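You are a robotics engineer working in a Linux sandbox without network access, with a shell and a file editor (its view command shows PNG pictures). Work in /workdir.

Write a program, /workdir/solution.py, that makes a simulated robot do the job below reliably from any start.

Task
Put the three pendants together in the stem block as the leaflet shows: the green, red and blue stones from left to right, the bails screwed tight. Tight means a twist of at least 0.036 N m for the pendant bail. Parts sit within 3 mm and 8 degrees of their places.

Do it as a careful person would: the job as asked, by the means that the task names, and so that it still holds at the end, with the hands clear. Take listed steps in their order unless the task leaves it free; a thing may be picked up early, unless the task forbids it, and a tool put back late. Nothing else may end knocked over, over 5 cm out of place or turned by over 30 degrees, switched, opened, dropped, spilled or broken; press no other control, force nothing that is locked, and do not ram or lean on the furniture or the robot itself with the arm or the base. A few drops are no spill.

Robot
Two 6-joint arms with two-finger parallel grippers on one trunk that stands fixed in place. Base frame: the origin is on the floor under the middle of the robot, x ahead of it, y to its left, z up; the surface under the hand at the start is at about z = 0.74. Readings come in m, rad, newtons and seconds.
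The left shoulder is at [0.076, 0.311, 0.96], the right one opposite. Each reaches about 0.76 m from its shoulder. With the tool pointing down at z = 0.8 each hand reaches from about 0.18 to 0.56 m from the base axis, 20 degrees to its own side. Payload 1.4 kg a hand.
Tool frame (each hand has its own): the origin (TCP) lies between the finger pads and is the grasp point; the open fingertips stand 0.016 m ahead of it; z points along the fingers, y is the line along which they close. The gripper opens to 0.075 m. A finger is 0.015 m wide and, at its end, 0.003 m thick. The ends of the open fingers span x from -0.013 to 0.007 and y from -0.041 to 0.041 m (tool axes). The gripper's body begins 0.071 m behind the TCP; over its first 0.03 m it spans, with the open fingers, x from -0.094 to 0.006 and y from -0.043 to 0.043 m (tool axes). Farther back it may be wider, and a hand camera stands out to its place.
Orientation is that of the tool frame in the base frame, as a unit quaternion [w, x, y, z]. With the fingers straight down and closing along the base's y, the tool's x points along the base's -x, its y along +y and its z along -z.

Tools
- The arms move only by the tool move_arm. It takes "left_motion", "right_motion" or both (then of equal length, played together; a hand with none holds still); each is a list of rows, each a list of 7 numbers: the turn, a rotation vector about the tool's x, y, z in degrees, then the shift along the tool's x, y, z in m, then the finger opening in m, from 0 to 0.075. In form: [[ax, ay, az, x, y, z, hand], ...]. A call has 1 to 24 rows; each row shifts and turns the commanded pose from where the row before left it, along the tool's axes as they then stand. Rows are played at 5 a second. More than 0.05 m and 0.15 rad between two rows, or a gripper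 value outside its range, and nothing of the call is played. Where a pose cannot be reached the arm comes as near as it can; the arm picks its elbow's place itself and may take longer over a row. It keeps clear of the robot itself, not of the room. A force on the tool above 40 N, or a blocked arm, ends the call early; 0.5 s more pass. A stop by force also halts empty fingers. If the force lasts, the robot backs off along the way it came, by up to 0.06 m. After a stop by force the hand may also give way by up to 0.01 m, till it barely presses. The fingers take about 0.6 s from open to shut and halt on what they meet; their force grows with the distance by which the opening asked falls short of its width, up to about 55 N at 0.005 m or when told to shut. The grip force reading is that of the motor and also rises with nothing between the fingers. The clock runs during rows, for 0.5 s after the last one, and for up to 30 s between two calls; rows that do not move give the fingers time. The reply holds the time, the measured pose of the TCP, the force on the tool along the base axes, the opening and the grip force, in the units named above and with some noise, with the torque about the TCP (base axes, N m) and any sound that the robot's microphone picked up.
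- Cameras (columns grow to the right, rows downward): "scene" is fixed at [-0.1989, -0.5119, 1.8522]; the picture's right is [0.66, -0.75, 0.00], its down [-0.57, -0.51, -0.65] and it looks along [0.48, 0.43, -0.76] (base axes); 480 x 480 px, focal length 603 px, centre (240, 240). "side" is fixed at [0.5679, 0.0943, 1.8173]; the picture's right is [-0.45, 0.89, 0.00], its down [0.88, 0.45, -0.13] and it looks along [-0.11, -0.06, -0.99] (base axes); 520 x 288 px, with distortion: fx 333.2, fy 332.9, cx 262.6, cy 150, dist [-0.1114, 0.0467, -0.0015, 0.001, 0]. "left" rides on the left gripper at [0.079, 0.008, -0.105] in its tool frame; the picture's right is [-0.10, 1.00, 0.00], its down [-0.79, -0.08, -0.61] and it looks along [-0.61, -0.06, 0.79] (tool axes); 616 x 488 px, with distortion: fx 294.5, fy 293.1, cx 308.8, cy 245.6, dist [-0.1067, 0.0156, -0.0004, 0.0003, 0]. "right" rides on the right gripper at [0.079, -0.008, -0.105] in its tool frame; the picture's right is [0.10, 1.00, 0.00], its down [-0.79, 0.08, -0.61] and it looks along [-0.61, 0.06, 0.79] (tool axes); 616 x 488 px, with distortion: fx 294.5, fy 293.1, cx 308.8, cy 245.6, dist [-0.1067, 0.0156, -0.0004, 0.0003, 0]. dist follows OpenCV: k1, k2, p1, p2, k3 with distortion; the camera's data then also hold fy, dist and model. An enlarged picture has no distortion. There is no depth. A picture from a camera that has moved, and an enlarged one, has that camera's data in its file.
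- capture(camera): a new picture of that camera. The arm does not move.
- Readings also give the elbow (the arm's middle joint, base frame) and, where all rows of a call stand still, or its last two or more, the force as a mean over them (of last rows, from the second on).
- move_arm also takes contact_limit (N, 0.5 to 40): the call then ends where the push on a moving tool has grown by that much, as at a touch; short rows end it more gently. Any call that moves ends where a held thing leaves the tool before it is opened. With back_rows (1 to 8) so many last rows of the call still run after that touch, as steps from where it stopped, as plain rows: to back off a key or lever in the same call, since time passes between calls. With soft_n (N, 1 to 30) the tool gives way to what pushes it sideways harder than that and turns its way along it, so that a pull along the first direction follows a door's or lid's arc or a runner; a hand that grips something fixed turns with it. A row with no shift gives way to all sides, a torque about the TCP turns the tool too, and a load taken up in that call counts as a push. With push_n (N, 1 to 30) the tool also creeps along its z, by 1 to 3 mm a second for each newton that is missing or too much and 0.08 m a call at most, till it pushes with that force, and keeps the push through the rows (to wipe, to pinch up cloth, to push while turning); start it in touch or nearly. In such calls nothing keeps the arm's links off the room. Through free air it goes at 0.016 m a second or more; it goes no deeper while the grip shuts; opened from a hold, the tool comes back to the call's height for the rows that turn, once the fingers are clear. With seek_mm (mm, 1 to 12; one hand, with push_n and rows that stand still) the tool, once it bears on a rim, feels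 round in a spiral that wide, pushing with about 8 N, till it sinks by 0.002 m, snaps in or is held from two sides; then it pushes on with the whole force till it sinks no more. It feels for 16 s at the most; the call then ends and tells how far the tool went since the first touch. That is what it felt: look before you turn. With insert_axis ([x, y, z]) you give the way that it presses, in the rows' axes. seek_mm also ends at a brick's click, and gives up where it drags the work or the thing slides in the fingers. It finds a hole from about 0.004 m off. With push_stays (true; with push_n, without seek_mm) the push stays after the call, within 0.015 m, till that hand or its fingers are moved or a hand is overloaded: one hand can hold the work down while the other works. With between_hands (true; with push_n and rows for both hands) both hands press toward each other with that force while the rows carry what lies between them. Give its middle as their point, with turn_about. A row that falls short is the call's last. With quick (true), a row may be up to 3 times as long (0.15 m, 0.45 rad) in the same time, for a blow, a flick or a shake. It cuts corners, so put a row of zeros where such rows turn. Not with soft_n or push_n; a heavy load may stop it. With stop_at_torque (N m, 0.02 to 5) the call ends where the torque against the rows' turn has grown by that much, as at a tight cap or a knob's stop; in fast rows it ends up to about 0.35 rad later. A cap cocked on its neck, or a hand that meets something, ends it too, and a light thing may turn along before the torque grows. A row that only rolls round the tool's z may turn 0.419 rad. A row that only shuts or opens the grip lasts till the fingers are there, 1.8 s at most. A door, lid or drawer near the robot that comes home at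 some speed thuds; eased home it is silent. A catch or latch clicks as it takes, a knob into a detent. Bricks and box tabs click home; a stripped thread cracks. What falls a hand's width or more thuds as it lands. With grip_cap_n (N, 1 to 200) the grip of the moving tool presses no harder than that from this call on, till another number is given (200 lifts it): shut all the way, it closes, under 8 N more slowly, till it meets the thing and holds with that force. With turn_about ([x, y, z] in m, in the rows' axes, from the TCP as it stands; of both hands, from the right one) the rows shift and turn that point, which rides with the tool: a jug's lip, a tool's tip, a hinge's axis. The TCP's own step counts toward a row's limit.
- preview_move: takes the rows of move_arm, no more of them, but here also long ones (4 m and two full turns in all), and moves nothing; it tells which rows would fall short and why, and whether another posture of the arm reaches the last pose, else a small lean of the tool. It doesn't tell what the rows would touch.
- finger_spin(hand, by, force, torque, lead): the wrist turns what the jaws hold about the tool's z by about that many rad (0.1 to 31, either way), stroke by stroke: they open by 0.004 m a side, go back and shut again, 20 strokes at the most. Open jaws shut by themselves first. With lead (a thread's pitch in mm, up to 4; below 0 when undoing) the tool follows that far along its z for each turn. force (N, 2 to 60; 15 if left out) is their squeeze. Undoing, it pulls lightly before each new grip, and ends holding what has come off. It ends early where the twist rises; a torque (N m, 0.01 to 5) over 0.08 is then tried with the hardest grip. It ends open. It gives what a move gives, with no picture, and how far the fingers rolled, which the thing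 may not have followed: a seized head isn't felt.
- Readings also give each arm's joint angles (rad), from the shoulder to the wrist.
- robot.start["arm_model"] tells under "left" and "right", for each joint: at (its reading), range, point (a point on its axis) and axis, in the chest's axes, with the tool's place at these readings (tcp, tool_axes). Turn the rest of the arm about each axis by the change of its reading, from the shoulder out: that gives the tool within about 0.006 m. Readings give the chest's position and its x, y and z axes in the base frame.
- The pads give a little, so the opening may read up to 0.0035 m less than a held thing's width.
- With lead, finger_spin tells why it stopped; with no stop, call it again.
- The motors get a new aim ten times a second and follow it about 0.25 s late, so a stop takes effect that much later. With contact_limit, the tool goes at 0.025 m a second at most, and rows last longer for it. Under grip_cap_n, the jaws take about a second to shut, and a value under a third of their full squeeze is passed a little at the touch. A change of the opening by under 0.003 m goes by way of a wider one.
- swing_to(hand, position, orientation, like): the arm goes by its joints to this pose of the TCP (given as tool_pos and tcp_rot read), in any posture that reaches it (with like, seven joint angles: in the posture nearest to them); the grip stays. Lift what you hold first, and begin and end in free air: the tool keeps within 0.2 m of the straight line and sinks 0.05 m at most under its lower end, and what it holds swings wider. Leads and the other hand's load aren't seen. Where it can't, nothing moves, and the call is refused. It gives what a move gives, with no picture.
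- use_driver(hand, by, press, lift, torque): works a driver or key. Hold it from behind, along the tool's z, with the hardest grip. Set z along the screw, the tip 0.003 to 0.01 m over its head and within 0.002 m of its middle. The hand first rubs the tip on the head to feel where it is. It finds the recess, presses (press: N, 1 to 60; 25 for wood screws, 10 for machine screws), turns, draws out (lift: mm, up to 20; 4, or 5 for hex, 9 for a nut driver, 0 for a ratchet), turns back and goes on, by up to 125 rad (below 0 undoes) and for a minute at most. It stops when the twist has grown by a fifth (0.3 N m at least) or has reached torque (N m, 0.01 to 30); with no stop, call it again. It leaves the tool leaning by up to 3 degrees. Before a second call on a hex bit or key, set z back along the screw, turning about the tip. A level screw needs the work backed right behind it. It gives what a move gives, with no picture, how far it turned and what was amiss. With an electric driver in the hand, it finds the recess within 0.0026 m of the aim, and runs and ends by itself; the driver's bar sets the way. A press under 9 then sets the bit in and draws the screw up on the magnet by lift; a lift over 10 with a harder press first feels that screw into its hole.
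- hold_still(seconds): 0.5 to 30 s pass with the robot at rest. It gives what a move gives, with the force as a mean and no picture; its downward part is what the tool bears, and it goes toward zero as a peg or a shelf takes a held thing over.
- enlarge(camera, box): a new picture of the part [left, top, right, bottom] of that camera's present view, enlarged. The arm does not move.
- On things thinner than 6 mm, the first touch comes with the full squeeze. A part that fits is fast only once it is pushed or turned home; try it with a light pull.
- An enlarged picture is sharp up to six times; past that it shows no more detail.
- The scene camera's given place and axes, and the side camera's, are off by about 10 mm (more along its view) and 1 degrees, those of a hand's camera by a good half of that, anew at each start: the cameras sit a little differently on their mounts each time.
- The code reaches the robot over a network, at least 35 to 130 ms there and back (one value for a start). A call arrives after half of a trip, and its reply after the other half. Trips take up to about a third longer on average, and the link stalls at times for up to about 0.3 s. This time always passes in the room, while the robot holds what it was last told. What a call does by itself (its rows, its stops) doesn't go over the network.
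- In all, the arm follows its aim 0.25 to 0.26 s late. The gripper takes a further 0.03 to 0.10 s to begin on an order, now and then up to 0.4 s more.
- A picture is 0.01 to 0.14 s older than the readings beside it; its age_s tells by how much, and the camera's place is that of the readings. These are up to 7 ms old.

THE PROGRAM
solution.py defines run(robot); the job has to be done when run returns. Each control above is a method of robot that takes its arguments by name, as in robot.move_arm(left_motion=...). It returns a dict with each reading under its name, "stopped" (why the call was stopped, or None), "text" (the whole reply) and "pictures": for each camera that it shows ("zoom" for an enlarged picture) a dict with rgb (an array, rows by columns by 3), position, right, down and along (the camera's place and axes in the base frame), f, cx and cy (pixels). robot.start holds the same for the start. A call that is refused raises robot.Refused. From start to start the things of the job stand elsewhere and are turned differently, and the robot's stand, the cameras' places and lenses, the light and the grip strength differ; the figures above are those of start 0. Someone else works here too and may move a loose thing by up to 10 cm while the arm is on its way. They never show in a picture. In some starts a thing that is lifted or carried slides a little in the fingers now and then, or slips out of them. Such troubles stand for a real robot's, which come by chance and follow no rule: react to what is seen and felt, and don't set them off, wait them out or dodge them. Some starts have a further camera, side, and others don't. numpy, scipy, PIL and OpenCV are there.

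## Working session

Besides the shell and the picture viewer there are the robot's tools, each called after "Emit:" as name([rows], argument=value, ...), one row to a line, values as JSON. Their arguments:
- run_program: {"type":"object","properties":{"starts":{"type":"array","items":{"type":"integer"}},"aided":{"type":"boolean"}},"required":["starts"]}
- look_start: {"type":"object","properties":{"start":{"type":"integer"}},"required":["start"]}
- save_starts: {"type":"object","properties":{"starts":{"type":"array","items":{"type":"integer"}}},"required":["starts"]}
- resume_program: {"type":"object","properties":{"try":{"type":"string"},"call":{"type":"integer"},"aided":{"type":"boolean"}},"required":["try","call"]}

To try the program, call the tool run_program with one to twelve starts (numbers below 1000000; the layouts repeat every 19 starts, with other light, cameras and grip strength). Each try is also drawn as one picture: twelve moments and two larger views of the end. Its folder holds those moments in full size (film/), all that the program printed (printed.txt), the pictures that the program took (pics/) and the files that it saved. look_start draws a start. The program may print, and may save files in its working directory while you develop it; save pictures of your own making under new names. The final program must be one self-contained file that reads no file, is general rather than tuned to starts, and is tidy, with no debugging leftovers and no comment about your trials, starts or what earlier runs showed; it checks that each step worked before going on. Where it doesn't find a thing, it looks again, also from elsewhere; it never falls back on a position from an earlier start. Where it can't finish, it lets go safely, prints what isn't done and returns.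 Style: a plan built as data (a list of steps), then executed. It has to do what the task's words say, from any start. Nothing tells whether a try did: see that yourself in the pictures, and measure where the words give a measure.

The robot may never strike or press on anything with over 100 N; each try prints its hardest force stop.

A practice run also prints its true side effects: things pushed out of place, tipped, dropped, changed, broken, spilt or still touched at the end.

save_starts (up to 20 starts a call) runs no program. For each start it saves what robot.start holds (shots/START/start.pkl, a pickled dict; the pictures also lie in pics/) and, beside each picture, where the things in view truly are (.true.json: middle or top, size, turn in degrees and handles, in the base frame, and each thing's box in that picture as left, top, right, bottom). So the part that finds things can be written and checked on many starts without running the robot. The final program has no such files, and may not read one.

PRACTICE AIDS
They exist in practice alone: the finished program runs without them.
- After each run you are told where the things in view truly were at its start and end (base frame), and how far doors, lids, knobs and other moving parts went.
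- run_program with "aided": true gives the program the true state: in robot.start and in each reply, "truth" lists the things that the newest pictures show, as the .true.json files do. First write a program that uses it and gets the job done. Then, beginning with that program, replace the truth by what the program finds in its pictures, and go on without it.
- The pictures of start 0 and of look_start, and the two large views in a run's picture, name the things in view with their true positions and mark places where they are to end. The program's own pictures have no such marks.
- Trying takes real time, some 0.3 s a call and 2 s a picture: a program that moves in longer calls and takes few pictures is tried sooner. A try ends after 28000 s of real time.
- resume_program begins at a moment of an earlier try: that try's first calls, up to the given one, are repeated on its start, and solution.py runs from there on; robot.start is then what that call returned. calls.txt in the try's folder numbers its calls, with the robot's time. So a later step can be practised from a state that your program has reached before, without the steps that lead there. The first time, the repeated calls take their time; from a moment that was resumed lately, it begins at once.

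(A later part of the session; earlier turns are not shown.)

```bash
cd /workdir && ls && wc -l src/* && cat src/10_geom.py src/20_shapes.py
```

```text
old
pics
runs
shots
show_green_stone_0.pkl
show_green_stone_45.pkl
show_left_bail_0.pkl
show_left_bail_45.pkl
show_left_lower_dome_0.pkl
show_left_lower_dome_45.pkl
show_left_stem_0.pkl
show_left_stem_45.pkl
show_left_upper_dome_0.pkl
show_left_upper_dome_45.pkl
solution.py
src
start0
tmp
tools
  141 src/10_geom.py
  103 src/20_shapes.py
  172 src/30_vision.py
  111 src/40_belief.py
  260 src/50_scene.py
  176 src/60_arm.py
  162 src/70_plan.py
  385 src/80_job.py
   43 src/90_run.py
 1553 total
import contextlib
import functools
import itertools
import time
from dataclasses import dataclass

import cv2
import numpy as np
from scipy.ndimage import gaussian_filter1d
from scipy.spatial.transform import Rotation

MM, DEG = 1e-3, np.pi / 180
X, Y, Z = np.eye(3)
RANDOM = np.random.default_rng(0)


class Trouble(Exception):
    """A step did not work out."""


# ---------------------------------------------------------------- poses

def rot(vector):
    return cv2.Rodrigues(np.asarray(vector, float))[0]


def rotvec(matrix):
    return Rotation.from_matrix(matrix).as_rotvec()


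def pose(place=(0, 0, 0), axes=np.eye(3)):
    result = np.eye(4)
    result[:3, :3], result[:3, 3] = axes, place
    return result


def level_pose(x, y, z, yaw=0.0):
    return pose((x, y, z), rot(yaw * Z))


def inverse(frame):
    return pose(-frame[:3, 3] @ frame[:3, :3], frame[:3, :3].T)


def carry(frame, points):
    return np.asarray(points) @ frame[:3, :3].T + frame[:3, 3]


def nudged(frame, step):
    """The frame shifted by step[:3] and turned about its own origin by step[3:]."""
    return pose(frame[:3, 3] + step[:3], rot(step[3:]) @ frame[:3, :3])


def gap(goal, frame):
    """The step that nudges the frame onto the goal."""
    return np.r_[goal[:3, 3] - frame[:3, 3], rotvec(goal[:3, :3] @ frame[:3, :3].T)]


def raised(frame, height):
    return pose(height * Z) @ frame


def yaw_of(frame):
    return np.arctan2(frame[1, 0], frame[0, 0])


def wrapped(angle, period=2 * np.pi):
    return (angle + period / 2) % period - period / 2


def norm(vectors):
    return np.linalg.norm(vectors, axis=-1)


def unit(vectors):
    return vectors / np.maximum(norm(vectors), 1e-12)[..., None]


def cross_matrix(v):
    return np.array([[0, -v[2], v[1]], [v[2], 0, -v[0]], [-v[1], v[0], 0]])


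# ---------------------------------------------------------------- arm kinematics

SIDES = {"left": 1, "right": -1}
DOWN = np.diag([-1.0, 1.0, -1.0])
AXES = np.array([Z, Y, Y, Y, X, Z])
LINKS = np.array([[.02, 0, 0], [0, 0, .264], [.245, 0, .06], [0, 0, -.074], [0, 0, 0], [-.044, 0, -.1663]])
LOWEST = np.array([-2.0, -1.536, -1.536, -3.107, -1.536, -2.06])
HIGHEST = np.array([2.0, 2.06, 1.48, -.035, 1.536, 2.06])
MASSES = [(1, 1.47, (0, 0, .13)), (2, .98, (.12, 0, .055)), (3, .47, (0, 0, -.055)),
          (4, .4, (0, 0, 0)), (5, .9, (0, 0, -.08))]


def arm_base(side):
    return pose((.06, .3 * SIDES[side], .96))


def chain(joints):
    """The tool's pose in the arm's base, and each joint's origin and axes."""
    place, axes, origins, turns = np.zeros(3), np.eye(3), [], []
    for axis, link, angle in zip(AXES, LINKS, joints):
        axes = axes @ rot(axis * angle)
        origins.append(place)
        turns.append(axes)
        place = place + axes @ link
    return pose(place, axes @ DOWN), np.array(origins), np.array(turns)


def solve_joints(tool):
    """The joint angles for a tool pose in the arm's base; None beyond the arm's length."""
    hand = tool[:3, :3] @ DOWN
    wrist = tool[:3, 3] - hand @ LINKS[5]
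    swing = np.arctan2(wrist[1], wrist[0])
    back = rot(-swing * Z)
    hand = back @ hand
    pitch = np.arctan2(hand[0, 2], hand[2, 2])
    out, _, up = back @ wrist - rot(pitch * Y) @ LINKS[3] - LINKS[0]
    span, upper, fore = np.hypot(out, up), LINKS[1, 2], np.hypot(LINKS[2, 0], LINKS[2, 2])
    if not .05 < span < upper + fore:
        return None
    shoulder = np.arctan2(out, up) - np.arccos((upper ** 2 + span ** 2 - fore ** 2) / (2 * upper * span))
    elbow = np.arccos((span ** 2 - upper ** 2 - fore ** 2) / (2 * upper * fore)) - np.arctan2(LINKS[2, 0], LINKS[2, 2])
    return np.array([swing, shoulder, elbow, pitch - shoulder - elbow,
                     -np.arcsin(np.clip(hand[1, 2], -1, 1)), np.arctan2(hand[1, 0], hand[1, 1])])


def gravity_torques(joints):
    _, origins, turns = chain(joints)
    axes = np.einsum("jab,jb->ja", turns, AXES)
    torques = np.zeros(6)
    for j, mass, centre in MASSES:
        levers = origins[j] + turns[j] @ centre - origins[:j + 1]
        torques[:j + 1] += 9.81 * mass * (levers[:, 0] * axes[:j + 1, 1] - levers[:, 1] * axes[:j + 1, 0])
    return torques


def hand_axes(heading, tilt=0.0, lean=0.0, roll=0.0):
    """Tool axes: fingers down, then tilted towards the heading, leant sideways and rolled."""
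    return rot(heading * Z) @ rot(-tilt * Y) @ rot(lean * X) @ rot(roll * Z) @ DOWN


# ---------------------------------------------------------------- shapes (written in mm)

def box(length, width, bottom, top, x=0.0, y=0.0):
    corners = itertools.product((x - length / 2, x + length / 2), (y - width / 2, y + width / 2), (bottom, top))
    return np.array(list(corners)) * MM


def lathe(*profile, sides=40):
    """The points of a solid of revolution about z, from (radius, height) pairs."""
    angles = np.arange(sides) * 2 * np.pi / sides
    return np.array([(r * np.cos(a), r * np.sin(a), z) for r, z in profile for a in angles]) * MM


def arc(radius, angle, count, centre=0.0):
    return [(centre + radius * np.cos(a), radius * np.sin(a)) for a in np.linspace(-angle, angle, count) * DEG]


@dataclass(frozen=True, eq=False)
class Shape:
    solids: list            # convex pieces that make up the silhouette
    upper_marks: list = ()  # flat figures seen from +z
    lower_marks: list = ()  # flat figures seen from -z
    cue: tuple = None       # how the inside differs from the outside, in tones; None for any way
    fixtures: list = ()     # further pieces that are only in the hand's way


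@dataclass(frozen=True, eq=False)
class Kind:
    """A kind of part. Its frame is at its middle, with z as it points up in the pendant."""
    shape: Shape
    width: float    # across the grip
    grip: float     # where it is held, above its middle
    mouth: float    # where it first meets the pin or socket, above its middle
    seat: float     # where its middle ends up, above the table
    let_go: float   # from how far above its seat it may slide home by itself
    squeeze: float  # the grip force
    rests: tuple    # the ways in which it can lie about: (height of its middle, turn about y, turn about its own z)
    steady: float   # from how many degrees of tilt it rights itself
    area: tuple     # the least and the most that it covers in a picture


def board(*fixtures):
    return Shape([box(220, 200, 0, 9)], [box(220, 200, 9, 9)], cue=(0, 1, -.5), fixtures=fixtures)


def dome(up):
    """A pierced dome with its hub up (1) or down (-1)."""
    outside = [lathe((r, up * z)) for r, z in ((20.6, -2.45), (18, -2.45), (4.75, 4.4))]
    inside = [lathe((r, up * z)) for r, z in ((20.6, -4.5), (18, -4.5), (4.75, 2.6))]
    profile = [(r, up * z) for r, z in ((20.6, -4.5), (20.6, -2.45), (14, 1), (10, 2.7), (4.75, 4.4))]
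    return Shape([lathe(*profile)], *(outside, inside)[::up])


TABLE = 0.74
FLOORS = np.array([0, 9, 20.5]) * MM
SLOTS = (-70, 0, 70)
BOARDS = {"left": board(box(200, 30, 9, 21, y=65), *[box(10, 10, 9, 25, x, y) for x in SLOTS for y in (0, -65)]),
          "right": board(*[box(10, 10, 9, 33, x, 40) for x in SLOTS], *[box(14, 14, 9, 20, x, -45) for x in SLOTS])}
BLOCK = Shape([box(219.7, 53.7, 0, 19.9)], [box(219.7, 53.7, 19.9, 19.9)] + [box(13, 13, 19.9, 19.9, x) for x in SLOTS],
              cue=(-.2, 1, 1), fixtures=[box(86, 3, 0, 20.5, y=-27.5)])
BLOCK_TOP, PIN_TIP = 20 * MM, 59 * MM
BAIL_OVER_DOME = 20 * MM  # from middle to middle, where the thread takes
STEM = Kind(Shape([np.r_[box(9, 9, -25, -25), box(12, 12, -23.5, -.8), box(10.4, 10.4, .5, .5)],
                   lathe((1.45, .5), (1.45, 24.2), (.8, 25))]),
            *np.array([12, -5, -25, 34, -1]) * MM, 40, ((25, 0, 0), (6, 90, 0)), 16, (150, 650))
LOWER_DOME = Kind(dome(-1), *np.array([40, 3.2, -4.5, 39, 2]) * MM, 15, ((4.5, 0, 0), (4.5, 180, 0)), 30, (300, 1600))
STONE = Kind(Shape([lathe(*arc(6.8, 65, 15))], [lathe((2, 5.4))], [lathe((2, -5.4))]),
             *np.array([13, 0, -6.2, 43, 5]) * MM, 20, ((6.3, 0, 0),), 18, (60, 260))
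UPPER_DOME = Kind(dome(1), *np.array([40, -2, 2.6, 48, 2.5]) * MM, 15, LOWER_DOME.rests, 30, LOWER_DOME.area)
BAIL = Kind(Shape([lathe((5.8, -12), (6.4, -11.4), (6.4, -3.3), (3, .3)),
                   lathe(*arc(1.15, 90, 5, centre=5), sides=24)[:, [0, 2, 1]] + 6.1 * MM * Z],
                  [lathe((6.3, -3.3))], [lathe((5.8, -12)), lathe((2.7, -12))]),
            *np.array([12, -6, -12, 64.5, 1]) * MM, 20, ((12, 0, 0), (6.2, 90, 25), (6.2, 90, 90), (6.2, 90, 155)), 26, (70, 700))

OPEN = 75 * MM
FINGER = [MM * np.array([(5.5, 0, 16), (-4.9, 0, 16), (5.5, 0, 2.2), (-17.3, 0, 2.3), (-1.5, 2.9, -49.5),
                         (-63.2, 2.95, -49.4), (5.9, 2, 16.7), (5.9, 3, 15.6), (6.1, 7.6, -11.3)]),
          MM * np.array([(6.1, 7.6, -11.3), (6.3, 23.4, -49.5), (4, 4.9, -49.5), (-50, 23.4, -49.5)])]
HAND_BODY = box(108, 136, -100, -50, x=-42)


def finger_solids(opening):
    return [(piece + opening / 2 * Y) * (1, sign, 1) for sign in (1, -1) for piece in FINGER]


def camera_mount(side):
    along, right = unit(np.array([-.6091, -.0598 * SIDES[side], .7909])), np.array([-.0977 * SIDES[side], .9952, 0])
    right = unit(right - along * (right @ along))
    return pose((.0792, .0076 * SIDES[side], -.1047), np.c_[right, np.cross(along, right), along])


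def edge_points(solid, spacing):
    """Points along all the lines between a solid's corners."""
    points = np.concatenate([np.linspace(a, b, 2 + int(norm(b - a) / spacing)) for a, b in itertools.combinations(solid, 2)])
    return np.r_[solid, points[np.unique(np.round(points / spacing), axis=0, return_index=True)[1]]]


@functools.cache
def hand_points(side, opening):
    bulk = [HAND_BODY - 20 * MM * Z, carry(camera_mount(side), box(48, 48, -28, 2))]
    return np.concatenate([edge_points(solid, 5 * MM) for solid in finger_solids(opening)]
                          + [edge_points(solid, 15 * MM) for solid in bulk])
```

```bash
cd /workdir && cat src/30_vision.py src/40_belief.py
```

```text
# ---------------------------------------------------------------- fitting a shape to a picture

class Cone:
    """The rays from the camera that meet a convex solid."""

    def __init__(self, points):
        rays = unit(points)
        middle = unit(rays.mean(0))
        across = unit(np.cross(middle, X if abs(middle[0]) < .8 else Y))
        flat = rays @ np.c_[across, np.cross(middle, across)] / np.maximum(rays @ middle, .02)[:, None]
        self.starts = points[cv2.convexHull((1e3 * flat).astype(np.float32), returnPoints=False)[:, 0]]
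        self.ends = np.roll(self.starts, -1, 0)
        self.normals = unit(np.cross(self.ends, self.starts))
        self.distance = norm(points.mean(0))

    def covers(self, points, margin):
        return (unit(points) @ self.normals.T < margin).all(-1)

    def border(self, spacing):
        """Evenly spread points of the outline, with its outward normals in the picture."""
        marks = np.r_[0, np.cumsum(norm(unit(self.ends) - unit(self.starts)))]
        at = np.interp(np.arange(spacing / 2, marks[-1], spacing), marks, np.arange(len(marks)))
        edge = np.minimum(at.astype(int), len(self.starts) - 1)
        points = self.starts[edge] + (at - edge)[:, None] * (self.ends - self.starts)[edge]
        return points, unit(self.normals[edge, :2])


@dataclass
class Fit:
    frame: np.ndarray        # the shape's pose in the camera frame
    information: np.ndarray  # what the picture tells about a nudge of that pose
    pull: np.ndarray         # the information times the nudge that the picture alone asks for
    support: float           # the share of the outline that lies on an edge
    surprise: float          # the distance from the expected pose, in standard deviations

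    @property
    def merit(self):
        return self.support - .01 * self.surprise ** 2


class View:
    """An undistorted picture from a hand camera, with the arm's readings at that moment."""

    def __init__(self, picture, side, reading):
        self.side, self.reading = side, reading
        self.rgb = np.asarray(picture["rgb"], np.float32)
        self.size = np.array(self.rgb.shape[1::-1])
        self.focal, self.centre = picture["f"], np.array([picture["cx"], picture["cy"]]) - .5
        red, green, blue = np.moveaxis(np.log(self.rgb + 12), 2, 0)
        self.tones = np.dstack([(red + green + blue) / 3, 2.5 * (red - green), 2.5 * (blue - green)])

    def project(self, points):
        return points[..., :2] / np.maximum(points[..., 2:], 1e-4) * self.focal + self.centre

    def rays(self, pixels):
        flat = (np.asarray(pixels) - self.centre) / self.focal
        return np.concatenate([flat, np.ones_like(flat[..., :1])], -1)

    def shows(self, points, border=5):
        pixels = self.project(points)
        return (points[..., 2] > .02) & ((pixels > border) & (pixels < self.size - 1 - border)).all(-1)

    @staticmethod
    def sample(image, pixels):
        return cv2.remap(image, pixels.astype(np.float32), None, cv2.INTER_LINEAR, borderMode=cv2.BORDER_REPLICATE)

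    def outline(self, shape, frame, hidden, most=160):
        """The visible points of a shape's edges in the camera frame, their normals, and which are silhouette."""
        eye = inverse(frame)[:3, 3]
        marks = [m for m in shape.upper_marks if unit(eye - m.mean(0))[2] > .15]
        marks += [m for m in shape.lower_marks if unit(eye - m.mean(0))[2] < -.15]
        solids = [Cone(carry(frame, solid)) for solid in shape.solids]
        pieces = []
        for cone in solids + [Cone(carry(frame, mark)) for mark in marks]:
            points, normals = cone.border(3 / self.focal)
            keep, outer = self.shows(points), cone in solids
            inside = np.zeros(len(points), bool)
            for other in solids:
                if other is not cone:
                    inside |= other.covers(points, -.5 / self.focal)
            keep &= ~inside if outer else inside
            pieces.append(np.c_[points, normals, np.full(len(points), outer)][keep])
        found = np.concatenate(pieces)
        found = found[~hidden(found[:, :3])]
        if len(found) > most:
            rarity = np.cumsum(np.exp(8 * found[:, 3:5] @ found[::3, 3:5].T).sum(1).clip(3000) ** -.8)
            found = found[np.unique(np.searchsorted(rarity, np.linspace(0, rarity[-1], most, endpoint=False)))]
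        return found[:, :3], found[:, 3:5], found[:, 5] > 0

    def exposure(self, shape, frame, hidden):
        """The share of a shape's edges that is not hidden."""
        points = self.outline(shape, frame, lambda points: np.zeros(len(points), bool))[0]
        return np.sum(~hidden(points)) / max(len(points), 1)

    def motion(self, points, frame):
        """How the points move in the picture with a nudge of the frame."""
        flat = np.concatenate([np.broadcast_to(np.eye(2), (len(points), 2, 2)),
                               -(points[:, :2] / points[:, 2:])[..., None]], 2) * (self.focal / points[:, 2, None, None])
        return np.concatenate([flat, np.cross((points - frame[:3, 3])[:, None], flat)], 2)

    def nearest_edges(self, pixels, normals, reach):
        """For each pixel, the way along its normal to the best edge, and whether there is one."""
        ways = np.arange(-np.ceil(reach) - 3, np.ceil(reach) + 3.1, .5)
        lines = pixels[:, None] + ways[:, None] * normals[:, None]
        along = (normals[:, ::-1] * (1, -1))[:, None]
        colours = sum(self.sample(self.rgb, lines + k * along) for k in (-2, -1, 0, 1, 2)) / 5
        slope = 2 * norm(gaussian_filter1d(colours, 1.6, axis=1, order=1))
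        before, here, after = slope[:, 5:-7], slope[:, 6:-6], slope[:, 7:-5]
        peaks = (here >= before) & (here > after) & (here > 2 + .02 * colours[:, 6:-6].mean(2))
        best = np.arange(len(pixels)), (peaks * np.sqrt(here) * np.exp(-(ways[6:-6] / reach) ** 2)).argmax(1)
        fine = .25 * (before - after)[best] / np.minimum((before - 2 * here + after)[best], -1e-6)
        return ways[6:-6][best[1]] + np.clip(fine, -.25, .25), peaks[best]

    def contrast(self, shape, pixels, normals, outer, width):
        """How well each of several outlines, given by their pixels, parts unlike tones."""
        tones = cv2.GaussianBlur(self.tones, None, max(.8, width / 2))
        step = self.sample(tones, pixels - width * normals) - self.sample(tones, pixels + width * normals)
        change = norm(step)
        if shape.cue is not None:
            change = np.where(outer, step @ unit(np.array(shape.cue)), change * (width < 2.5) / 2)
        return (change / (np.abs(change) + .25)).mean(-1)

    def search(self, shape, frame, root, hidden, count=900):
        """The best pose among those that the belief allows, by a cloud of guesses that narrows."""
        guesses = 1.4 * RANDOM.standard_normal((count, 6))
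        best, width = np.zeros(6), None
        for _ in range(9):
            at = nudged(frame, root @ best)
            points, normals, outer = self.outline(shape, at, hidden, 90)
            if len(points) < 8:
                break
            motion = self.motion(points, at) @ root
            across = np.einsum("pi,pij->pj", normals, motion)
            width = max(1.2, min(12.0, np.sqrt((across ** 2).sum(1).mean()) / 2.5) if width is None else width / 1.6)
            pixels = self.project(points) + ((guesses - best) @ motion.reshape(-1, 6).T).reshape(count, -1, 2)
            merit = self.contrast(shape, pixels, normals, outer, width) - .002 * norm(guesses) ** 2
            leaders = guesses[np.argsort(-merit)[:count // 30]]
            settled = width == 1.2 and np.abs(across @ (leaders[0] - best)).mean() < 1
            best = leaders[0]
            if settled:
                break
            spread = np.linalg.cholesky(np.linalg.inv(2 * np.eye(6) + 3 * across.T @ across / len(points) / width ** 2))
            guesses = np.repeat(leaders, 30, 0) + RANDOM.standard_normal((count, 6)) @ spread.T
            guesses[::30] = leaders
        return best

    def fit(self, shape, frame, covariance, hidden):
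        """Fit a shape that is expected at a pose with some covariance; None if too little of it is in view."""
        values, vectors = np.linalg.eigh(covariance)
        root = vectors * np.sqrt(np.maximum(values, 1e-14))
        guess = self.search(shape, frame, root, hidden)
        for reach in (3.5, 2.5, 2.0):
            at = nudged(frame, root @ guess)
            points, normals, outer = self.outline(shape, at, hidden)
            if len(points) < 12:
                return None
            scatter = np.hypot(.35, .08 * MM * self.focal / points[:, 2])
            ways, found = self.nearest_edges(self.project(points), normals, reach * max(1, 1.5 * scatter.mean()))
            across = np.einsum("pi,pij->pj", normals, self.motion(points, at))
            slopes, change = across @ root, np.zeros(6)
            for softness in (4, 3, 2, 1.5, 1.5):
                misses = (ways - slopes @ change) / scatter
                trust = found / (1 + (misses / softness) ** 2) ** 2 / scatter ** 2 * min(1, 40 / len(points))
                weights = np.diag(trust)
                for swell in (2.5 * scatter * outer, 2.5 * scatter * ~outer):  # blur and sheen widen or narrow whole outlines
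                    weights -= np.outer(trust * swell, trust * swell) / (1 + trust @ swell ** 2)
                change = np.linalg.solve(np.eye(6) + slopes.T @ weights @ slopes, slopes.T @ weights @ ways - guess)
            guess = guess + change
        misses = ways - slopes @ change
        return Fit(nudged(frame, root @ guess), across.T @ weights @ across, across.T @ weights @ misses,
                   np.mean(found & (np.abs(misses) < 2.5 * scatter)), norm(guess))

# ---------------------------------------------------------------- what is where

@dataclass
class Reading:
    """An arm as its motors tell it."""
    joints: np.ndarray
    lead: np.ndarray  # how far the commanded angles are ahead of the read ones
    opening: float

    def gains(self):
        """How offsets, sag, lag and slack add to the read angles."""
        return np.hstack([np.eye(6), np.diag(gravity_torques(self.joints)),
                          np.diag(np.clip(self.lead, -.01, .01)), np.eye(6)])


def spread(shift, turn):
    """Standard deviations of a pose, from mm and degrees (one value, or one for each axis)."""
    return np.r_[np.broadcast_to(shift, 3) * MM, np.broadcast_to(turn, 3) * DEG]


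SLACK = np.array([1.6, .8, 1.0, 1.3, 1.5, 2.0]) * 1e-3
JOINT_ERRORS = np.r_[np.zeros(6), 0, .0007, .0005, .005, .011, 0, -.5, -.08, 0, 0, -.15, -.05, np.zeros(6)]
JOINT_SPREAD = np.r_[.012, .02, .02, .07, .05, .05, 0, .001, .002, .005, .006, .01, np.full(6, .1), SLACK]


class Belief:
    """A Kalman filter over the arms' joint errors and over poses that hang from one another."""

    def __init__(self):
        self.values, self.parents, self.slots, self.readings = {}, {}, {}, {}
        self.covariance = np.zeros((0, 0))

    def put(self, name, value, deviations, parent=None):
        """Set an entry anew, forgetting what was known of it."""
        if name not in self.slots:
            size = len(self.covariance)
            self.slots[name] = np.arange(size, size + len(deviations))
            self.covariance = np.pad(self.covariance, (0, len(deviations)))
        self.values[name], self.parents[name] = value, parent
        self.covariance[self.slots[name]] = self.covariance[:, self.slots[name]] = 0
        self.loosen(name, deviations)

    def loosen(self, name, deviations):
        self.covariance[self.slots[name], self.slots[name]] += deviations ** 2

    @contextlib.contextmanager
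    def supposing(self):
        """Whatever is put or taken in within this context is undone afterwards."""
        kept = {key: value.copy() for key, value in vars(self).items()}
        try:
            yield
        finally:
            vars(self).update(kept)

    def read(self, side, reading):
        """Take an arm's new reading; a joint that has moved has new slack."""
        if reading is self.readings.get(side):
            return
        name = side, "joints"
        kept = np.exp(-np.abs(reading.joints - self.readings.get(side, reading).joints) / .02 - .005)
        slack = self.slots[name][-6:]
        self.values[name] = self.values[name] * np.r_[np.ones(18), kept]
        self.covariance[slack] *= kept[:, None]
        self.covariance[:, slack] *= kept
        self.covariance[slack, slack] += (1 - kept ** 2) * SLACK ** 2
        self.readings[side] = reading

    def trace(self, name):
        """An entry's pose in the world, and the twist of that pose for each unknown."""
        if name is None:
            return np.eye(4), np.zeros((6, len(self.covariance)))
        frame, twists = self.trace(self.parents[name])
        value = self.values[name]
        if value.ndim == 1:
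            reading = self.readings[name[0]]
            gains = reading.gains()
            tool, origins, turns = chain(reading.joints + gains @ value)
            axes = np.einsum("jab,jb->ja", turns, AXES) @ frame[:3, :3].T
            twists[:, self.slots[name]] = np.c_[np.cross(carry(frame, origins), axes), axes].T @ gains
            return frame @ tool, twists
        axes, frame = frame[:3, :3], frame @ value
        twists[:, self.slots[name]] = np.block([[axes, cross_matrix(frame[:3, 3]) @ axes], [np.zeros((3, 3)), axes]])
        return frame, twists

    def frame(self, name):
        return self.trace(name)[0]

    def relative(self, name, viewer):
        """An entry's pose in the viewer's frame, and the nudge of that pose for each unknown."""
        (frame, twists), (eye, eye_twists) = self.trace(name), self.trace(viewer)
        shift, turn = np.split(twists - eye_twists, 2)
        return inverse(eye) @ frame, np.r_[eye[:3, :3].T @ (shift - cross_matrix(frame[:3, 3]) @ turn), eye[:3, :3].T @ turn]

    def expect(self, name, viewer):
        frame, slopes = self.relative(name, viewer)
        return frame, slopes @ self.covariance @ slopes.T

    def absorb(self, name, viewer, fit):
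        """Take in a fitted pose."""
        start, change = dict(self.values), np.zeros(len(self.covariance))
        for _ in range(3):
            frame, slopes = self.relative(name, viewer)
            shared = self.covariance @ slopes.T
            gain = shared @ np.linalg.inv(np.eye(6) + fit.information @ slopes @ shared)
            change = gain @ (fit.information @ (gap(fit.frame, frame) + slopes @ change) + fit.pull)
            for key, value in start.items():
                step = change[self.slots[key]]
                self.values[key] = value + step if value.ndim == 1 else nudged(value, step)
        self.covariance = self.covariance - gain @ fit.information @ shared.T
        self.covariance = (self.covariance + self.covariance.T) / 2
```

```bash
cd /workdir && cat src/50_scene.py src/60_arm.py
```

```text
GRID_STEP = 2 * MM
GRID = np.stack(np.meshgrid(np.arange(.17, .8, GRID_STEP), np.arange(-.62, .62, GRID_STEP), indexing="ij"), -1)
WOOD_TINT, GREY_TINT = np.array([.7, -.47]), np.array([.2, .33])
SLABS = {**{f"{side} board": (BOARDS[side], WOOD_TINT, GRID[..., 1] * sign > .05) for side, sign in SIDES.items()},
         "block": (BLOCK, GREY_TINT, True)}
STONE_TINTS = {"green": np.array([-1.3, -.45]), "red": np.array([2.2, -.25]), "blue": np.array([-.1, 1.7])}
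FACETS = unit(np.array([way for way in itertools.product((-1, 0, 1), (-1, 0, 1), (0, 1)) if any(way)]))


def behind_box(eye, points, solid):
    """Whether the lines from the eye to the points run into a box."""
    ends = (np.array([solid.min(0), solid.max(0)])[:, None] - eye) / (points - eye + 1e-12)
    return np.maximum(ends.min(0).max(-1), 0) < np.minimum(ends.max(0).min(-1), 1.002)


class Scene(Belief):
    """The belief about the arms and the things, and how pictures bear on it."""

    def __init__(self):
        super().__init__()
        self.shapes, self.table_tints = {}, {}
        self.doubt_arms()

    def doubt_arms(self):
        """Give the arms' errors their full uncertainty, keeping the present estimates."""
        for side in SIDES:
            parent = None
            for link, value, deviations in (("base", arm_base(side), spread((14, 8, 4), (.4, 1, .1))),
                                            ("joints", JOINT_ERRORS, JOINT_SPREAD),
                                            ("tool", np.eye(4), spread(.5, .15)),
                                            ("camera", camera_mount(side), spread(6, .45))):
                self.put((side, link), self.values.get((side, link), value), deviations, parent)
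                parent = side, link

    def add(self, name, shape, frame, deviations, parent=None):
        self.shapes[name] = shape
        self.put(name, frame, deviations, parent)

    def hang(self, name, parent, deviations, frame=None):
        """Let a thing ride with another one from now on."""
        frame = self.frame(name) if frame is None else frame
        self.put(name, inverse(self.frame(parent)) @ frame, deviations, parent)

    def forget(self, name):
        self.shapes.pop(name, None)
        self.parents[name] = None

    def slabs(self):
        return [name for name in self.shapes if name in SLABS]

    def points(self, name):
        return carry(self.frame(name), np.concatenate(self.shapes[name].solids))

    def floor(self, place):
        """The height of the surface under a place."""
        tops = [0]
        for name in self.slabs():
            spot = carry(inverse(self.frame(name)), place)[:2]
            for solid in (*self.shapes[name].solids, *self.shapes[name].fixtures):
                low, high = solid[:, :2].min(0), solid[:, :2].max(0)
                if ((low < spot) & (spot < high) & (high - low > .02)).all():
                    tops.append(solid[:, 2].max())
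        return TABLE + max(tops)

    def room(self, *ignored):
        """A measure of how near some points come to the table and the things on it."""
        walls = []
        for name, shape in self.shapes.items():
            if name not in ignored:
                frame = self.frame(name)
                normals = FACETS @ rot(yaw_of(frame) * Z).T
                walls += [np.c_[normals, (carry(frame, solid) @ normals.T).max(0)] for solid in (*shape.solids, *shape.fixtures)]
        normals, offsets = np.split(np.array(walls), [3], -1)

        def clearance(points):
            low = points[points[:, 2] < TABLE + .1]
            return (normals @ low.T - offsets).max(1).min(initial=points[:, 2].min() - TABLE)
        return clearance

    def camera(self, view):
        """Go to the moment of a view; gives the name of its camera."""
        self.read(view.side, view.reading)
        return view.side, "camera"

    def hider(self, view, others=(), own=None):
        """A test for points in the camera frame that lie behind the hand, the other things or a thing's own fixtures."""
        world = inverse(self.frame(self.camera(view)))
        tool = inverse(self.values[view.side, "camera"])
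        hand = [Cone(carry(tool, solid)) for solid in finger_solids(view.reading.opening) + [HAND_BODY]]
        things, boxes = [], []
        for name in others:
            frame, shape = world @ self.frame(name), self.shapes[name]
            solids = shape.solids if name != own else ()
            if shape.fixtures:
                boxes += [(inverse(frame), solid) for solid in (*solids, *shape.fixtures)]
            elif view.shows(frame[:3, 3], -200):
                things += [Cone(carry(frame, solid)) for solid in solids]

        def hidden(points):
            covered = np.any([cone.covers(points, .004 + 2 / view.focal) for cone in hand], 0)
            for cone in things:
                covered |= cone.covers(points, 2 / view.focal) & (norm(points) > cone.distance)
            for back, solid in boxes:
                covered |= behind_box(back[:3, 3], carry(back, points), solid)
            return covered
        return hidden

    def exposure(self, view, name):
        """The share of a thing that a view should show."""
        frame = self.relative(name, self.camera(view))[0]
        return view.exposure(self.shapes[name], frame, self.hider(view, self.shapes, name)) * view.shows(frame[:3, 3])

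    def match(self, view, name):
        """Fit a thing in a view; None if too little of it shows."""
        return view.fit(self.shapes[name], *self.expect(name, self.camera(view)), self.hider(view, self.shapes, name))

    def see(self, view, name, play=None):
        """Fit a thing, which may have moved by some play, and take the result in. Gives its merit; zero if it is not there."""
        fit = self.match(view, name)
        if play is not None and fit and fit.merit < .87:
            with self.supposing():
                self.loosen(name, play)
                moved = self.match(view, name)
            if moved and moved.merit > max(.7, fit.merit + .1):
                self.loosen(name, play)
                fit = moved
        if fit is None or fit.merit < .5:
            return 0
        self.absorb(name, self.camera(view), fit)
        return fit.merit

    def see_fingers(self, view):
        """Find how the camera sits on the hand from the fingers' outline."""
        names = (view.side, "tool"), self.camera(view)
        frame, covariance = self.expect(*names)
        fit = view.fit(Shape(finger_solids(view.reading.opening), cue=(-1, .5, .5)), frame, covariance,
                       lambda points: carry(inverse(frame), points)[:, 2] < -.035)
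        if fit is None or fit.support < .65:
            return False
        self.absorb(*names, fit)
        return True

    def top_view(self, view, height):
        """A view's tones on the grid at some height, relative to the table's, and where it shows the grid."""
        eye = self.frame(self.camera(view))
        points = carry(inverse(eye), np.dstack([GRID, np.full(GRID.shape[:2], height)]))
        shown = view.shows(points) & (norm(points) < 2 * (eye[2, 3] - height))
        shown[shown] = ~self.hider(view)(points[shown])
        tones = view.sample(cv2.GaussianBlur(view.tones, None, 1), view.project(points))
        seen = tones[shown]
        table = np.median(seen[seen[:, 1] < np.percentile(seen[:, 1], 15) + .15], 0)
        self.table_tints.setdefault(view.side, table[1:])
        return tones - table, shown

    def find_slab(self, views, name):
        """Enter a board or the block where the views show a rectangle of its size and tint."""
        shape, tint, allowed = SLABS[name]
        votes, counts = np.zeros((2, *GRID.shape[:2]), np.float32)
        for view in views:
            tones, shown = self.top_view(view, TABLE + .01)
            votes += shown * np.where((norm(tones[..., 1:] - tint) < .5 * norm(tint)) & (tones[..., 0] < .9), 1, -1)
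            counts += shown
        best = -np.inf, None
        window = GRID[:161, :161] - GRID[80, 80]
        for yaw in np.arange(-180, 0, 5) * DEG:
            beyond = (np.abs(window @ rot(yaw * Z)[:2, :2]) - shape.solids[0].max(0)[:2]).max(-1)
            inner, outer = beyond < .001, (beyond > .006) & (beyond < .026)
            match = cv2.filter2D(votes / np.maximum(counts, 1), -1, inner / inner.sum() - .5 * outer / outer.sum(),
                                 borderType=cv2.BORDER_CONSTANT) * allowed
            if match.max() > best[0]:
                best = match.max(), level_pose(*GRID.reshape(-1, 2)[match.argmax()], TABLE, yaw)
        reverse = name in self.shapes and self.frame(name)[:3, 0] @ best[1][:3, 0] < 0
        self.add(name, shape, best[1] @ level_pose(0, 0, 0, np.pi * reverse), spread((25, 25, 0), (0, 0, 8)))

    def blobs(self, view):
        """Unknown things in a view that are neither table nor wood: (colour or "metal", place, area)."""
        eye = self.frame(self.camera(view))
        pixels = np.stack(np.meshgrid(*[np.arange(0, n, 2.0) for n in view.size]), -1)
        rays = view.rays(pixels)
        falls = -rays @ eye[2, :3]
        points = rays * ((eye[2, 3] - TABLE - .01) / np.maximum(falls, 1e-3))[..., None]
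        places = carry(eye, points)
        shown = (falls > .45 * norm(rays)) & ((places[..., :2] > GRID[0, 0]) & (places[..., :2] < GRID[-1, -1])).all(-1)
        tones = cv2.GaussianBlur(view.tones, None, max(.8, .6 * MM * view.focal / (eye[2, 3] - TABLE)))[::2, ::2]
        known = [name for name, shape in self.shapes.items() if shape not in BOARDS.values()]
        shown[shown] = ~self.hider(view, known)(2 * points[shown])
        tints = tones[..., 1:] - self.table_tints[view.side]
        off_ground = tints - np.clip(tints @ WOOD_TINT / (WOOD_TINT @ WOOD_TINT), 0, 1.4)[..., None] * WOOD_TINT
        masks = {colour: (norm(tints - tint) < .6 * norm(tint)) | ((unit(tints) @ unit(tint) > .93) & (norm(tints) > norm(tint)))
                 for colour, tint in STONE_TINTS.items()}
        masks = {colour: mask & (norm(off_ground) > .45) for colour, mask in masks.items()}
        stones = cv2.dilate(np.any(list(masks.values()), 0).astype(np.uint8), np.ones((7, 7))) > 0
        masks["metal"] = (off_ground @ unit(GREY_TINT) > .17) & ~stones
        areas = (2 * points[..., 2] / view.focal) ** 2 / norm(rays)
        found = []
        for label, mask in masks.items():
            count, numbers = cv2.connectedComponents(cv2.dilate((mask & shown).astype(np.uint8), np.ones((3, 3))))
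            for number in range(1, count):
                blob = (numbers == number) & mask & shown
                if 25 * MM ** 2 < areas[blob].sum() < 1600 * MM ** 2:
                    found.append((label, places[blob].mean(0), areas[blob].sum()))
        return found

    def resting_poses(self, view, kind, spot):
        """The poses in which a part may lie on the line of sight to a spot, each with its deviations."""
        eye = self.frame(self.camera(view))[:3, 3]
        for floor, (height, tip, roll) in itertools.product(TABLE + FLOORS, kind.rests):
            middle = eye + (spot - eye) * (floor + height * MM - eye[2]) / (spot[2] - eye[2])
            if any(abs(self.floor(middle + 6 * MM * way) - floor) < 2 * MM for way in (X, -X, Y, -Y)):
                for yaw in range(0, 360, 30) if tip == 90 else range(0, 180, 30) if kind in (STEM, BAIL) else [0]:
                    yield (pose(middle, rot(yaw * DEG * Z) @ rot(tip * DEG * Y) @ rot(roll * DEG * Z)),
                           spread((4, 4, .5), 12 if tip == 90 else (.5, .5, 12)))

    def bore_axes(self, views, name):
        """Axes with z along a stone's bore, from the dark spot on it."""
        ring, place = lathe((1, 0), sides=12) / MM, self.frame(name)[:3, 3]
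        probes = np.r_[1.2 * ring + 5.4 * Z, 3.3 * ring + 5.8 * Z] * MM
        turns = np.array([rot(np.array([x, y, 0]) * DEG) for x in range(-100, 101, 4) for y in range(-100, 101, 4) if np.hypot(x, y) < 102])
        darkness = np.zeros(len(turns))
        for view, end in itertools.product(views, (1, -1)):
            eye = self.frame(self.camera(view))
            points = carry(inverse(eye), place + end * probes @ turns.transpose(0, 2, 1))
            light = np.log(view.sample(cv2.GaussianBlur(view.rgb.max(-1), None, 1), view.project(points)) + 5)
            step = np.clip(np.percentile(light[:, 12:] - light[:, :12], 25, axis=1), -.1, .4)
            shown = ~self.hider(view, self.shapes, name)(points.mean(1))
            darkness += step * shown * np.clip(4 * end * turns[:, :, 2] @ unit(eye[:3, 3] - place) - 1, 0, 1)
        best = turns[darkness.argmax()]
        return best if best[2, 2] < np.cos(15 * DEG) else np.eye(3)

    def discover(self, views, name, kind, seeds):
        """Enter a part in the likeliest of some poses, if the views bear one of them out."""
        def enter(seed, views):
            self.add(name, kind.shape, *seed)
            return np.mean([self.see(view, name) for view in views if self.exposure(view, name) > .5] or 0)

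        def merit(seed, views):
            with self.supposing():
                return enter(seed, views)
        seeds = sorted(seeds, key=lambda seed: -merit(seed, views[:1]))[:5]
        best, seed = max(((merit(seed, views), seed) for seed in seeds), key=lambda pair: pair[0], default=(0, None))
        if best < .55:
            return False
        enter(seed, views)
        if kind is STONE:
            axes = self.bore_axes(views, name)
            enter((pose(self.frame(name)[:3, 3], axes), spread((1, 1, .5), .5 if axes[2, 2] == 1 else 5)), views)
        return True

    def plate_vote(self, view):
        """Positive if a view shows the block's plate at its front or a bare back; negative for the reverse."""
        block = self.expect("block", self.camera(view))[0]
        hidden, vote = self.hider(view, self.shapes.keys() - {"block"}), 0
        for sign in (1, -1):
            face = np.array([(x, -27.5 * sign, 10) for x in range(-30, 31, 5)]) * MM
            points = carry(block, face)
            points = points[view.shows(points) & ~hidden(points)]
            if len(points) > 5 and -sign * unit(inverse(block)[:3, 3] - face.mean(0))[1] > .25:
                vote += sign * (2 * np.mean(view.sample(view.tones, view.project(points)[None])[..., 2] < -.9) - 1)
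        return vote


# ---------------------------------------------------------------- moving an arm

FRICTION = np.array([4, 12, 9, 8, 6, 5]) * 1e-3
PINCH = np.array([.4, 0, 12]) * MM
CRUISE = TABLE + .11


def bearing(side, place):
    """The direction from an arm's base to a place."""
    x, y = (place - arm_base(side)[:3, 3])[:2]
    return np.arctan2(y, x)


class Arm:
    """An arm, steered in the scene's frame. Each joint's command leads it by what its friction holds back."""

    def __init__(self, robot, scene, side):
        self.robot, self.scene, self.side = robot, scene, side
        self.tool, self.eye = (side, "tool"), (side, "camera")
        self.opening, self.in_step, self.parked = OPEN, False, False
        self.leads = np.array([-FRICTION, FRICTION])
        self.note(robot.start)

    def note(self, reply, command=None):
        """Take in a reply. Without a command, or after a stop, the motors' aim is only roughly known."""
        sign = SIDES[self.side]
        angles = np.delete(reply[f"{self.side}_joint angles"], 2) - np.pi / 2 * np.array([0, 0, 1, 1, 1, 0])
        joints = angles * (-sign, 1, 1, 1, sign, sign)
        tool, origins, turns = chain(joints)
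        slopes = np.cross(np.einsum("jab,jb->ja", turns, AXES), tool[:3, 3] - origins).T
        joints += np.linalg.pinv(slopes) @ (reply[f"{self.side}_tool_pos"] - (arm_base(self.side) @ tool)[:3, 3])
        self.command = joints if command is None or reply["stopped"] else command
        self.in_step &= self.command is command
        self.reading = Reading(joints, self.command - joints, reply[f"{self.side}_gripper_width"])
        self.scene.read(self.side, self.reading)

    def frame(self):
        self.scene.read(self.side, self.reading)
        return self.scene.frame(self.tool)

    def joints_for(self, goal, margin=0.0, lead=np.zeros(6)):
        """The angles that the motors read with the tool at a pose; None if it is out of reach."""
        values = self.scene.values
        true = joints = solve_joints(inverse(values[self.side, "base"]) @ goal @ inverse(values[self.tool]))
        if true is None:
            return None
        for _ in range(1 if margin else 3):
            joints = true - Reading(joints, lead, 0).gains() @ values[self.side, "joints"]
        return joints if ((joints > LOWEST + margin) & (joints < HIGHEST - margin)).all() else None

    def joints_near(self, goal, lead=np.zeros(6)):
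        """The angles for a pose, with the fingers tilted outwards as far as it takes to reach it."""
        hinge = rot(bearing(self.side, goal[:3, 3]) * Z) @ Y
        for tilt in np.arange(0, 60, 2) * DEG:
            joints = self.joints_for(nudged(goal, np.r_[0, 0, 0, -tilt * hinge]), lead=lead)
            if joints is not None:
                return joints
        raise Trouble(f"the {self.side} arm cannot reach {goal[:3, 3].round(3)}")

    def play(self, commands, pace=.03, rest=1, **options):
        """Go through a list of joint commands."""
        turn = .25 if options.get("quick") else .11
        path = [chain(self.command)[0]]
        for start, end in itertools.pairwise([self.command, *commands]):
            middle = chain((start + end) / 2)[0]
            ways = 2 * np.array([gap(middle, path[-1]), gap(chain(end)[0], middle)])
            count = int(np.ceil(max(*norm(ways[:, :3]) / pace, *norm(ways[:, 3:]) / turn) - 1e-6))
            path += [chain(joints)[0] for joints in np.linspace(start, end, count + 1)[1:]]
        steps = [inverse(here) @ there for here, there in itertools.pairwise(path)] + rest * [np.eye(4)]
        rows = [np.r_[rotvec(step[:3, :3]) / DEG, step[:3, 3], self.opening].tolist() for step in steps]
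        for first in range(0, len(rows), 24):
            reply = self.robot.move_arm(**{f"{self.side}_motion": rows[first:first + 24]}, **options)
            self.note(reply, commands[-1])
            self.parked = False
            if reply["stopped"]:
                raise Trouble(f"the {self.side} arm stopped: {reply['stopped']}")

    def hold(self):
        """Take back the leads, so that the arm does not creep on."""
        self.play([self.reading.joints + self.leads.mean(0)], rest=0)

    def grip(self, opening, force=200):
        self.hold()
        self.opening = opening
        self.play([self.command], rest=2, grip_cap_n=force)

    def swing(self, goal):
        """A wide move through free air; it also makes the motors' aim known."""
        command = self.joints_near(goal)
        aim = arm_base(self.side) @ chain(command)[0]
        turn = Rotation.from_matrix(aim[:3, :3]).as_quat()[[3, 0, 1, 2]]
        reply = self.robot.swing_to(hand=self.side, position=aim[:3, 3].tolist(), orientation=turn.tolist())
        self.in_step, self.parked = True, False
        self.note(reply, command)
        self.play([self.command])

    def travel(self, goal):
        """Up, over and down to a pose."""
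        if self.frame()[2, 3] < CRUISE - .01:
            self.glide(raised(self.frame(), CRUISE - self.frame()[2, 3]), pace=.02)
        if not self.in_step:
            self.swing(raised(self.frame(), .02))
        start, first = self.frame(), self.reading.joints
        over = raised(goal, max(0, CRUISE - goal[2, 3]))
        last = self.joints_near(over)
        ends, route = [chain(joints)[0][:3, 3] for joints in (first, last)], [first]
        for share in np.linspace(0, 1, 3 + int(norm(over[:3, 3] - start[:3, 3]) / .028))[1:]:
            between = first + share * (last - first)
            straight = solve_joints(pose(ends[0] + share * (ends[1] - ends[0]), chain(between)[0][:3, :3]))
            route.append(straight if straight is not None and ((straight > LOWEST) & (straight < HIGHEST)).all() else between)
        drop = over[2, 3] - goal[2, 3]
        route += [self.joints_near(raised(goal, height)) for height in np.arange(0, drop, .02)[::-1]]
        lead, commands = self.reading.lead, []
        for before, joints in itertools.pairwise(route):
            lead = np.clip(lead + 4 * (joints - before), -FRICTION, FRICTION)
            commands.append(joints + lead)
        self.play(commands, rest=2)

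    def glide(self, *goals, pace=.008, **options):
        """Straight moves from pose to pose; gives how far the joints had to turn for the last one."""
        here, lead, commands = self.frame(), self.reading.lead, []
        for goal in goals:
            way, turned = gap(goal, here), self.joints_near(goal) - self.joints_near(here)
            lead = np.where(np.abs(turned) > .003, np.where(turned > 0, self.leads[1], self.leads[0]), lead)
            commands += [self.joints_near(nudged(here, share * way), lead) + lead
                         for share in np.linspace(0, 1, 2 + int(norm(way[:3]) / .016))]
            here = goal
        self.play(commands, pace, **options)
        return turned

    def miss(self, goal, focus=PINCH):
        return carry(goal, focus) - carry(self.frame(), focus)

    def approach(self, goal, focus=PINCH, tolerance=.5 * MM):
        """Come down on a pose by the same short stroke, learning the joints' friction, till a point on the tool is in place."""
        aside = rot(bearing(self.side, goal[:3, 3]) * Z) @ (0, 2 * MM, 10 * MM)
        for _ in range(5):
            if norm(gap(goal, self.frame())[3:]) < 1.2 * DEG:
                goal = pose(self.miss(goal, focus)) @ self.frame()
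            turned = self.glide(pose(aside) @ goal, goal)
            used = np.array([turned < -.003, turned > .003])
            self.leads += used * np.clip(.4 * (self.reading.lead - self.leads), -.005, .005)
            if norm(self.miss(goal, focus) * (1, 1, .5)) < tolerance:
                return

    def sink(self, depth):
        """Go straight down in short steps, till the tool is held back."""
        start = self.frame()
        lead = self.command - self.joints_near(start)
        for drop in np.linspace(0, depth, 2 + int(depth / .006))[1:]:
            self.play([self.joints_near(raised(start, -drop)) + lead], pace=.004)
            if self.miss(raised(start, -drop))[2] < -3.5 * MM:
                return

    def park(self):
        if not self.parked:
            sign = SIDES[self.side]
            self.travel(pose((.25, .42 * sign, .95), hand_axes(.5 * sign)))
            self.parked = True

    def look(self, points=None, margin=.02):
        """A view from the hand's camera, whole or enlarged on some points."""
        lens = self.robot.start["pictures"][self.side]
        size = np.array(lens["rgb"].shape[1::-1])
        middle = half = size / 2
        if points is not None:
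            seen = carry(inverse(self.frame() @ self.scene.values[self.eye]), points)
            flat = seen[:, :2] / seen[:, 2:]
            pixels = flat / (1 + .107 * norm(flat)[:, None] ** 2) * lens["f"] + (lens["cx"], lens["cy"])
            extent = np.ptp(pixels, axis=0) + 2 * margin * lens["f"] / seen[:, 2].mean()
            half = half * np.clip((extent / size).max(), 1 / 5, 1)
            middle = np.clip((pixels.min(0) + pixels.max(0)) / 2, half, size - half)
        reply = self.robot.enlarge(camera=self.side, box=np.r_[middle - half, middle + half].round().astype(int).tolist())
        return View(reply["pictures"]["zoom"], self.side, self.reading)
```

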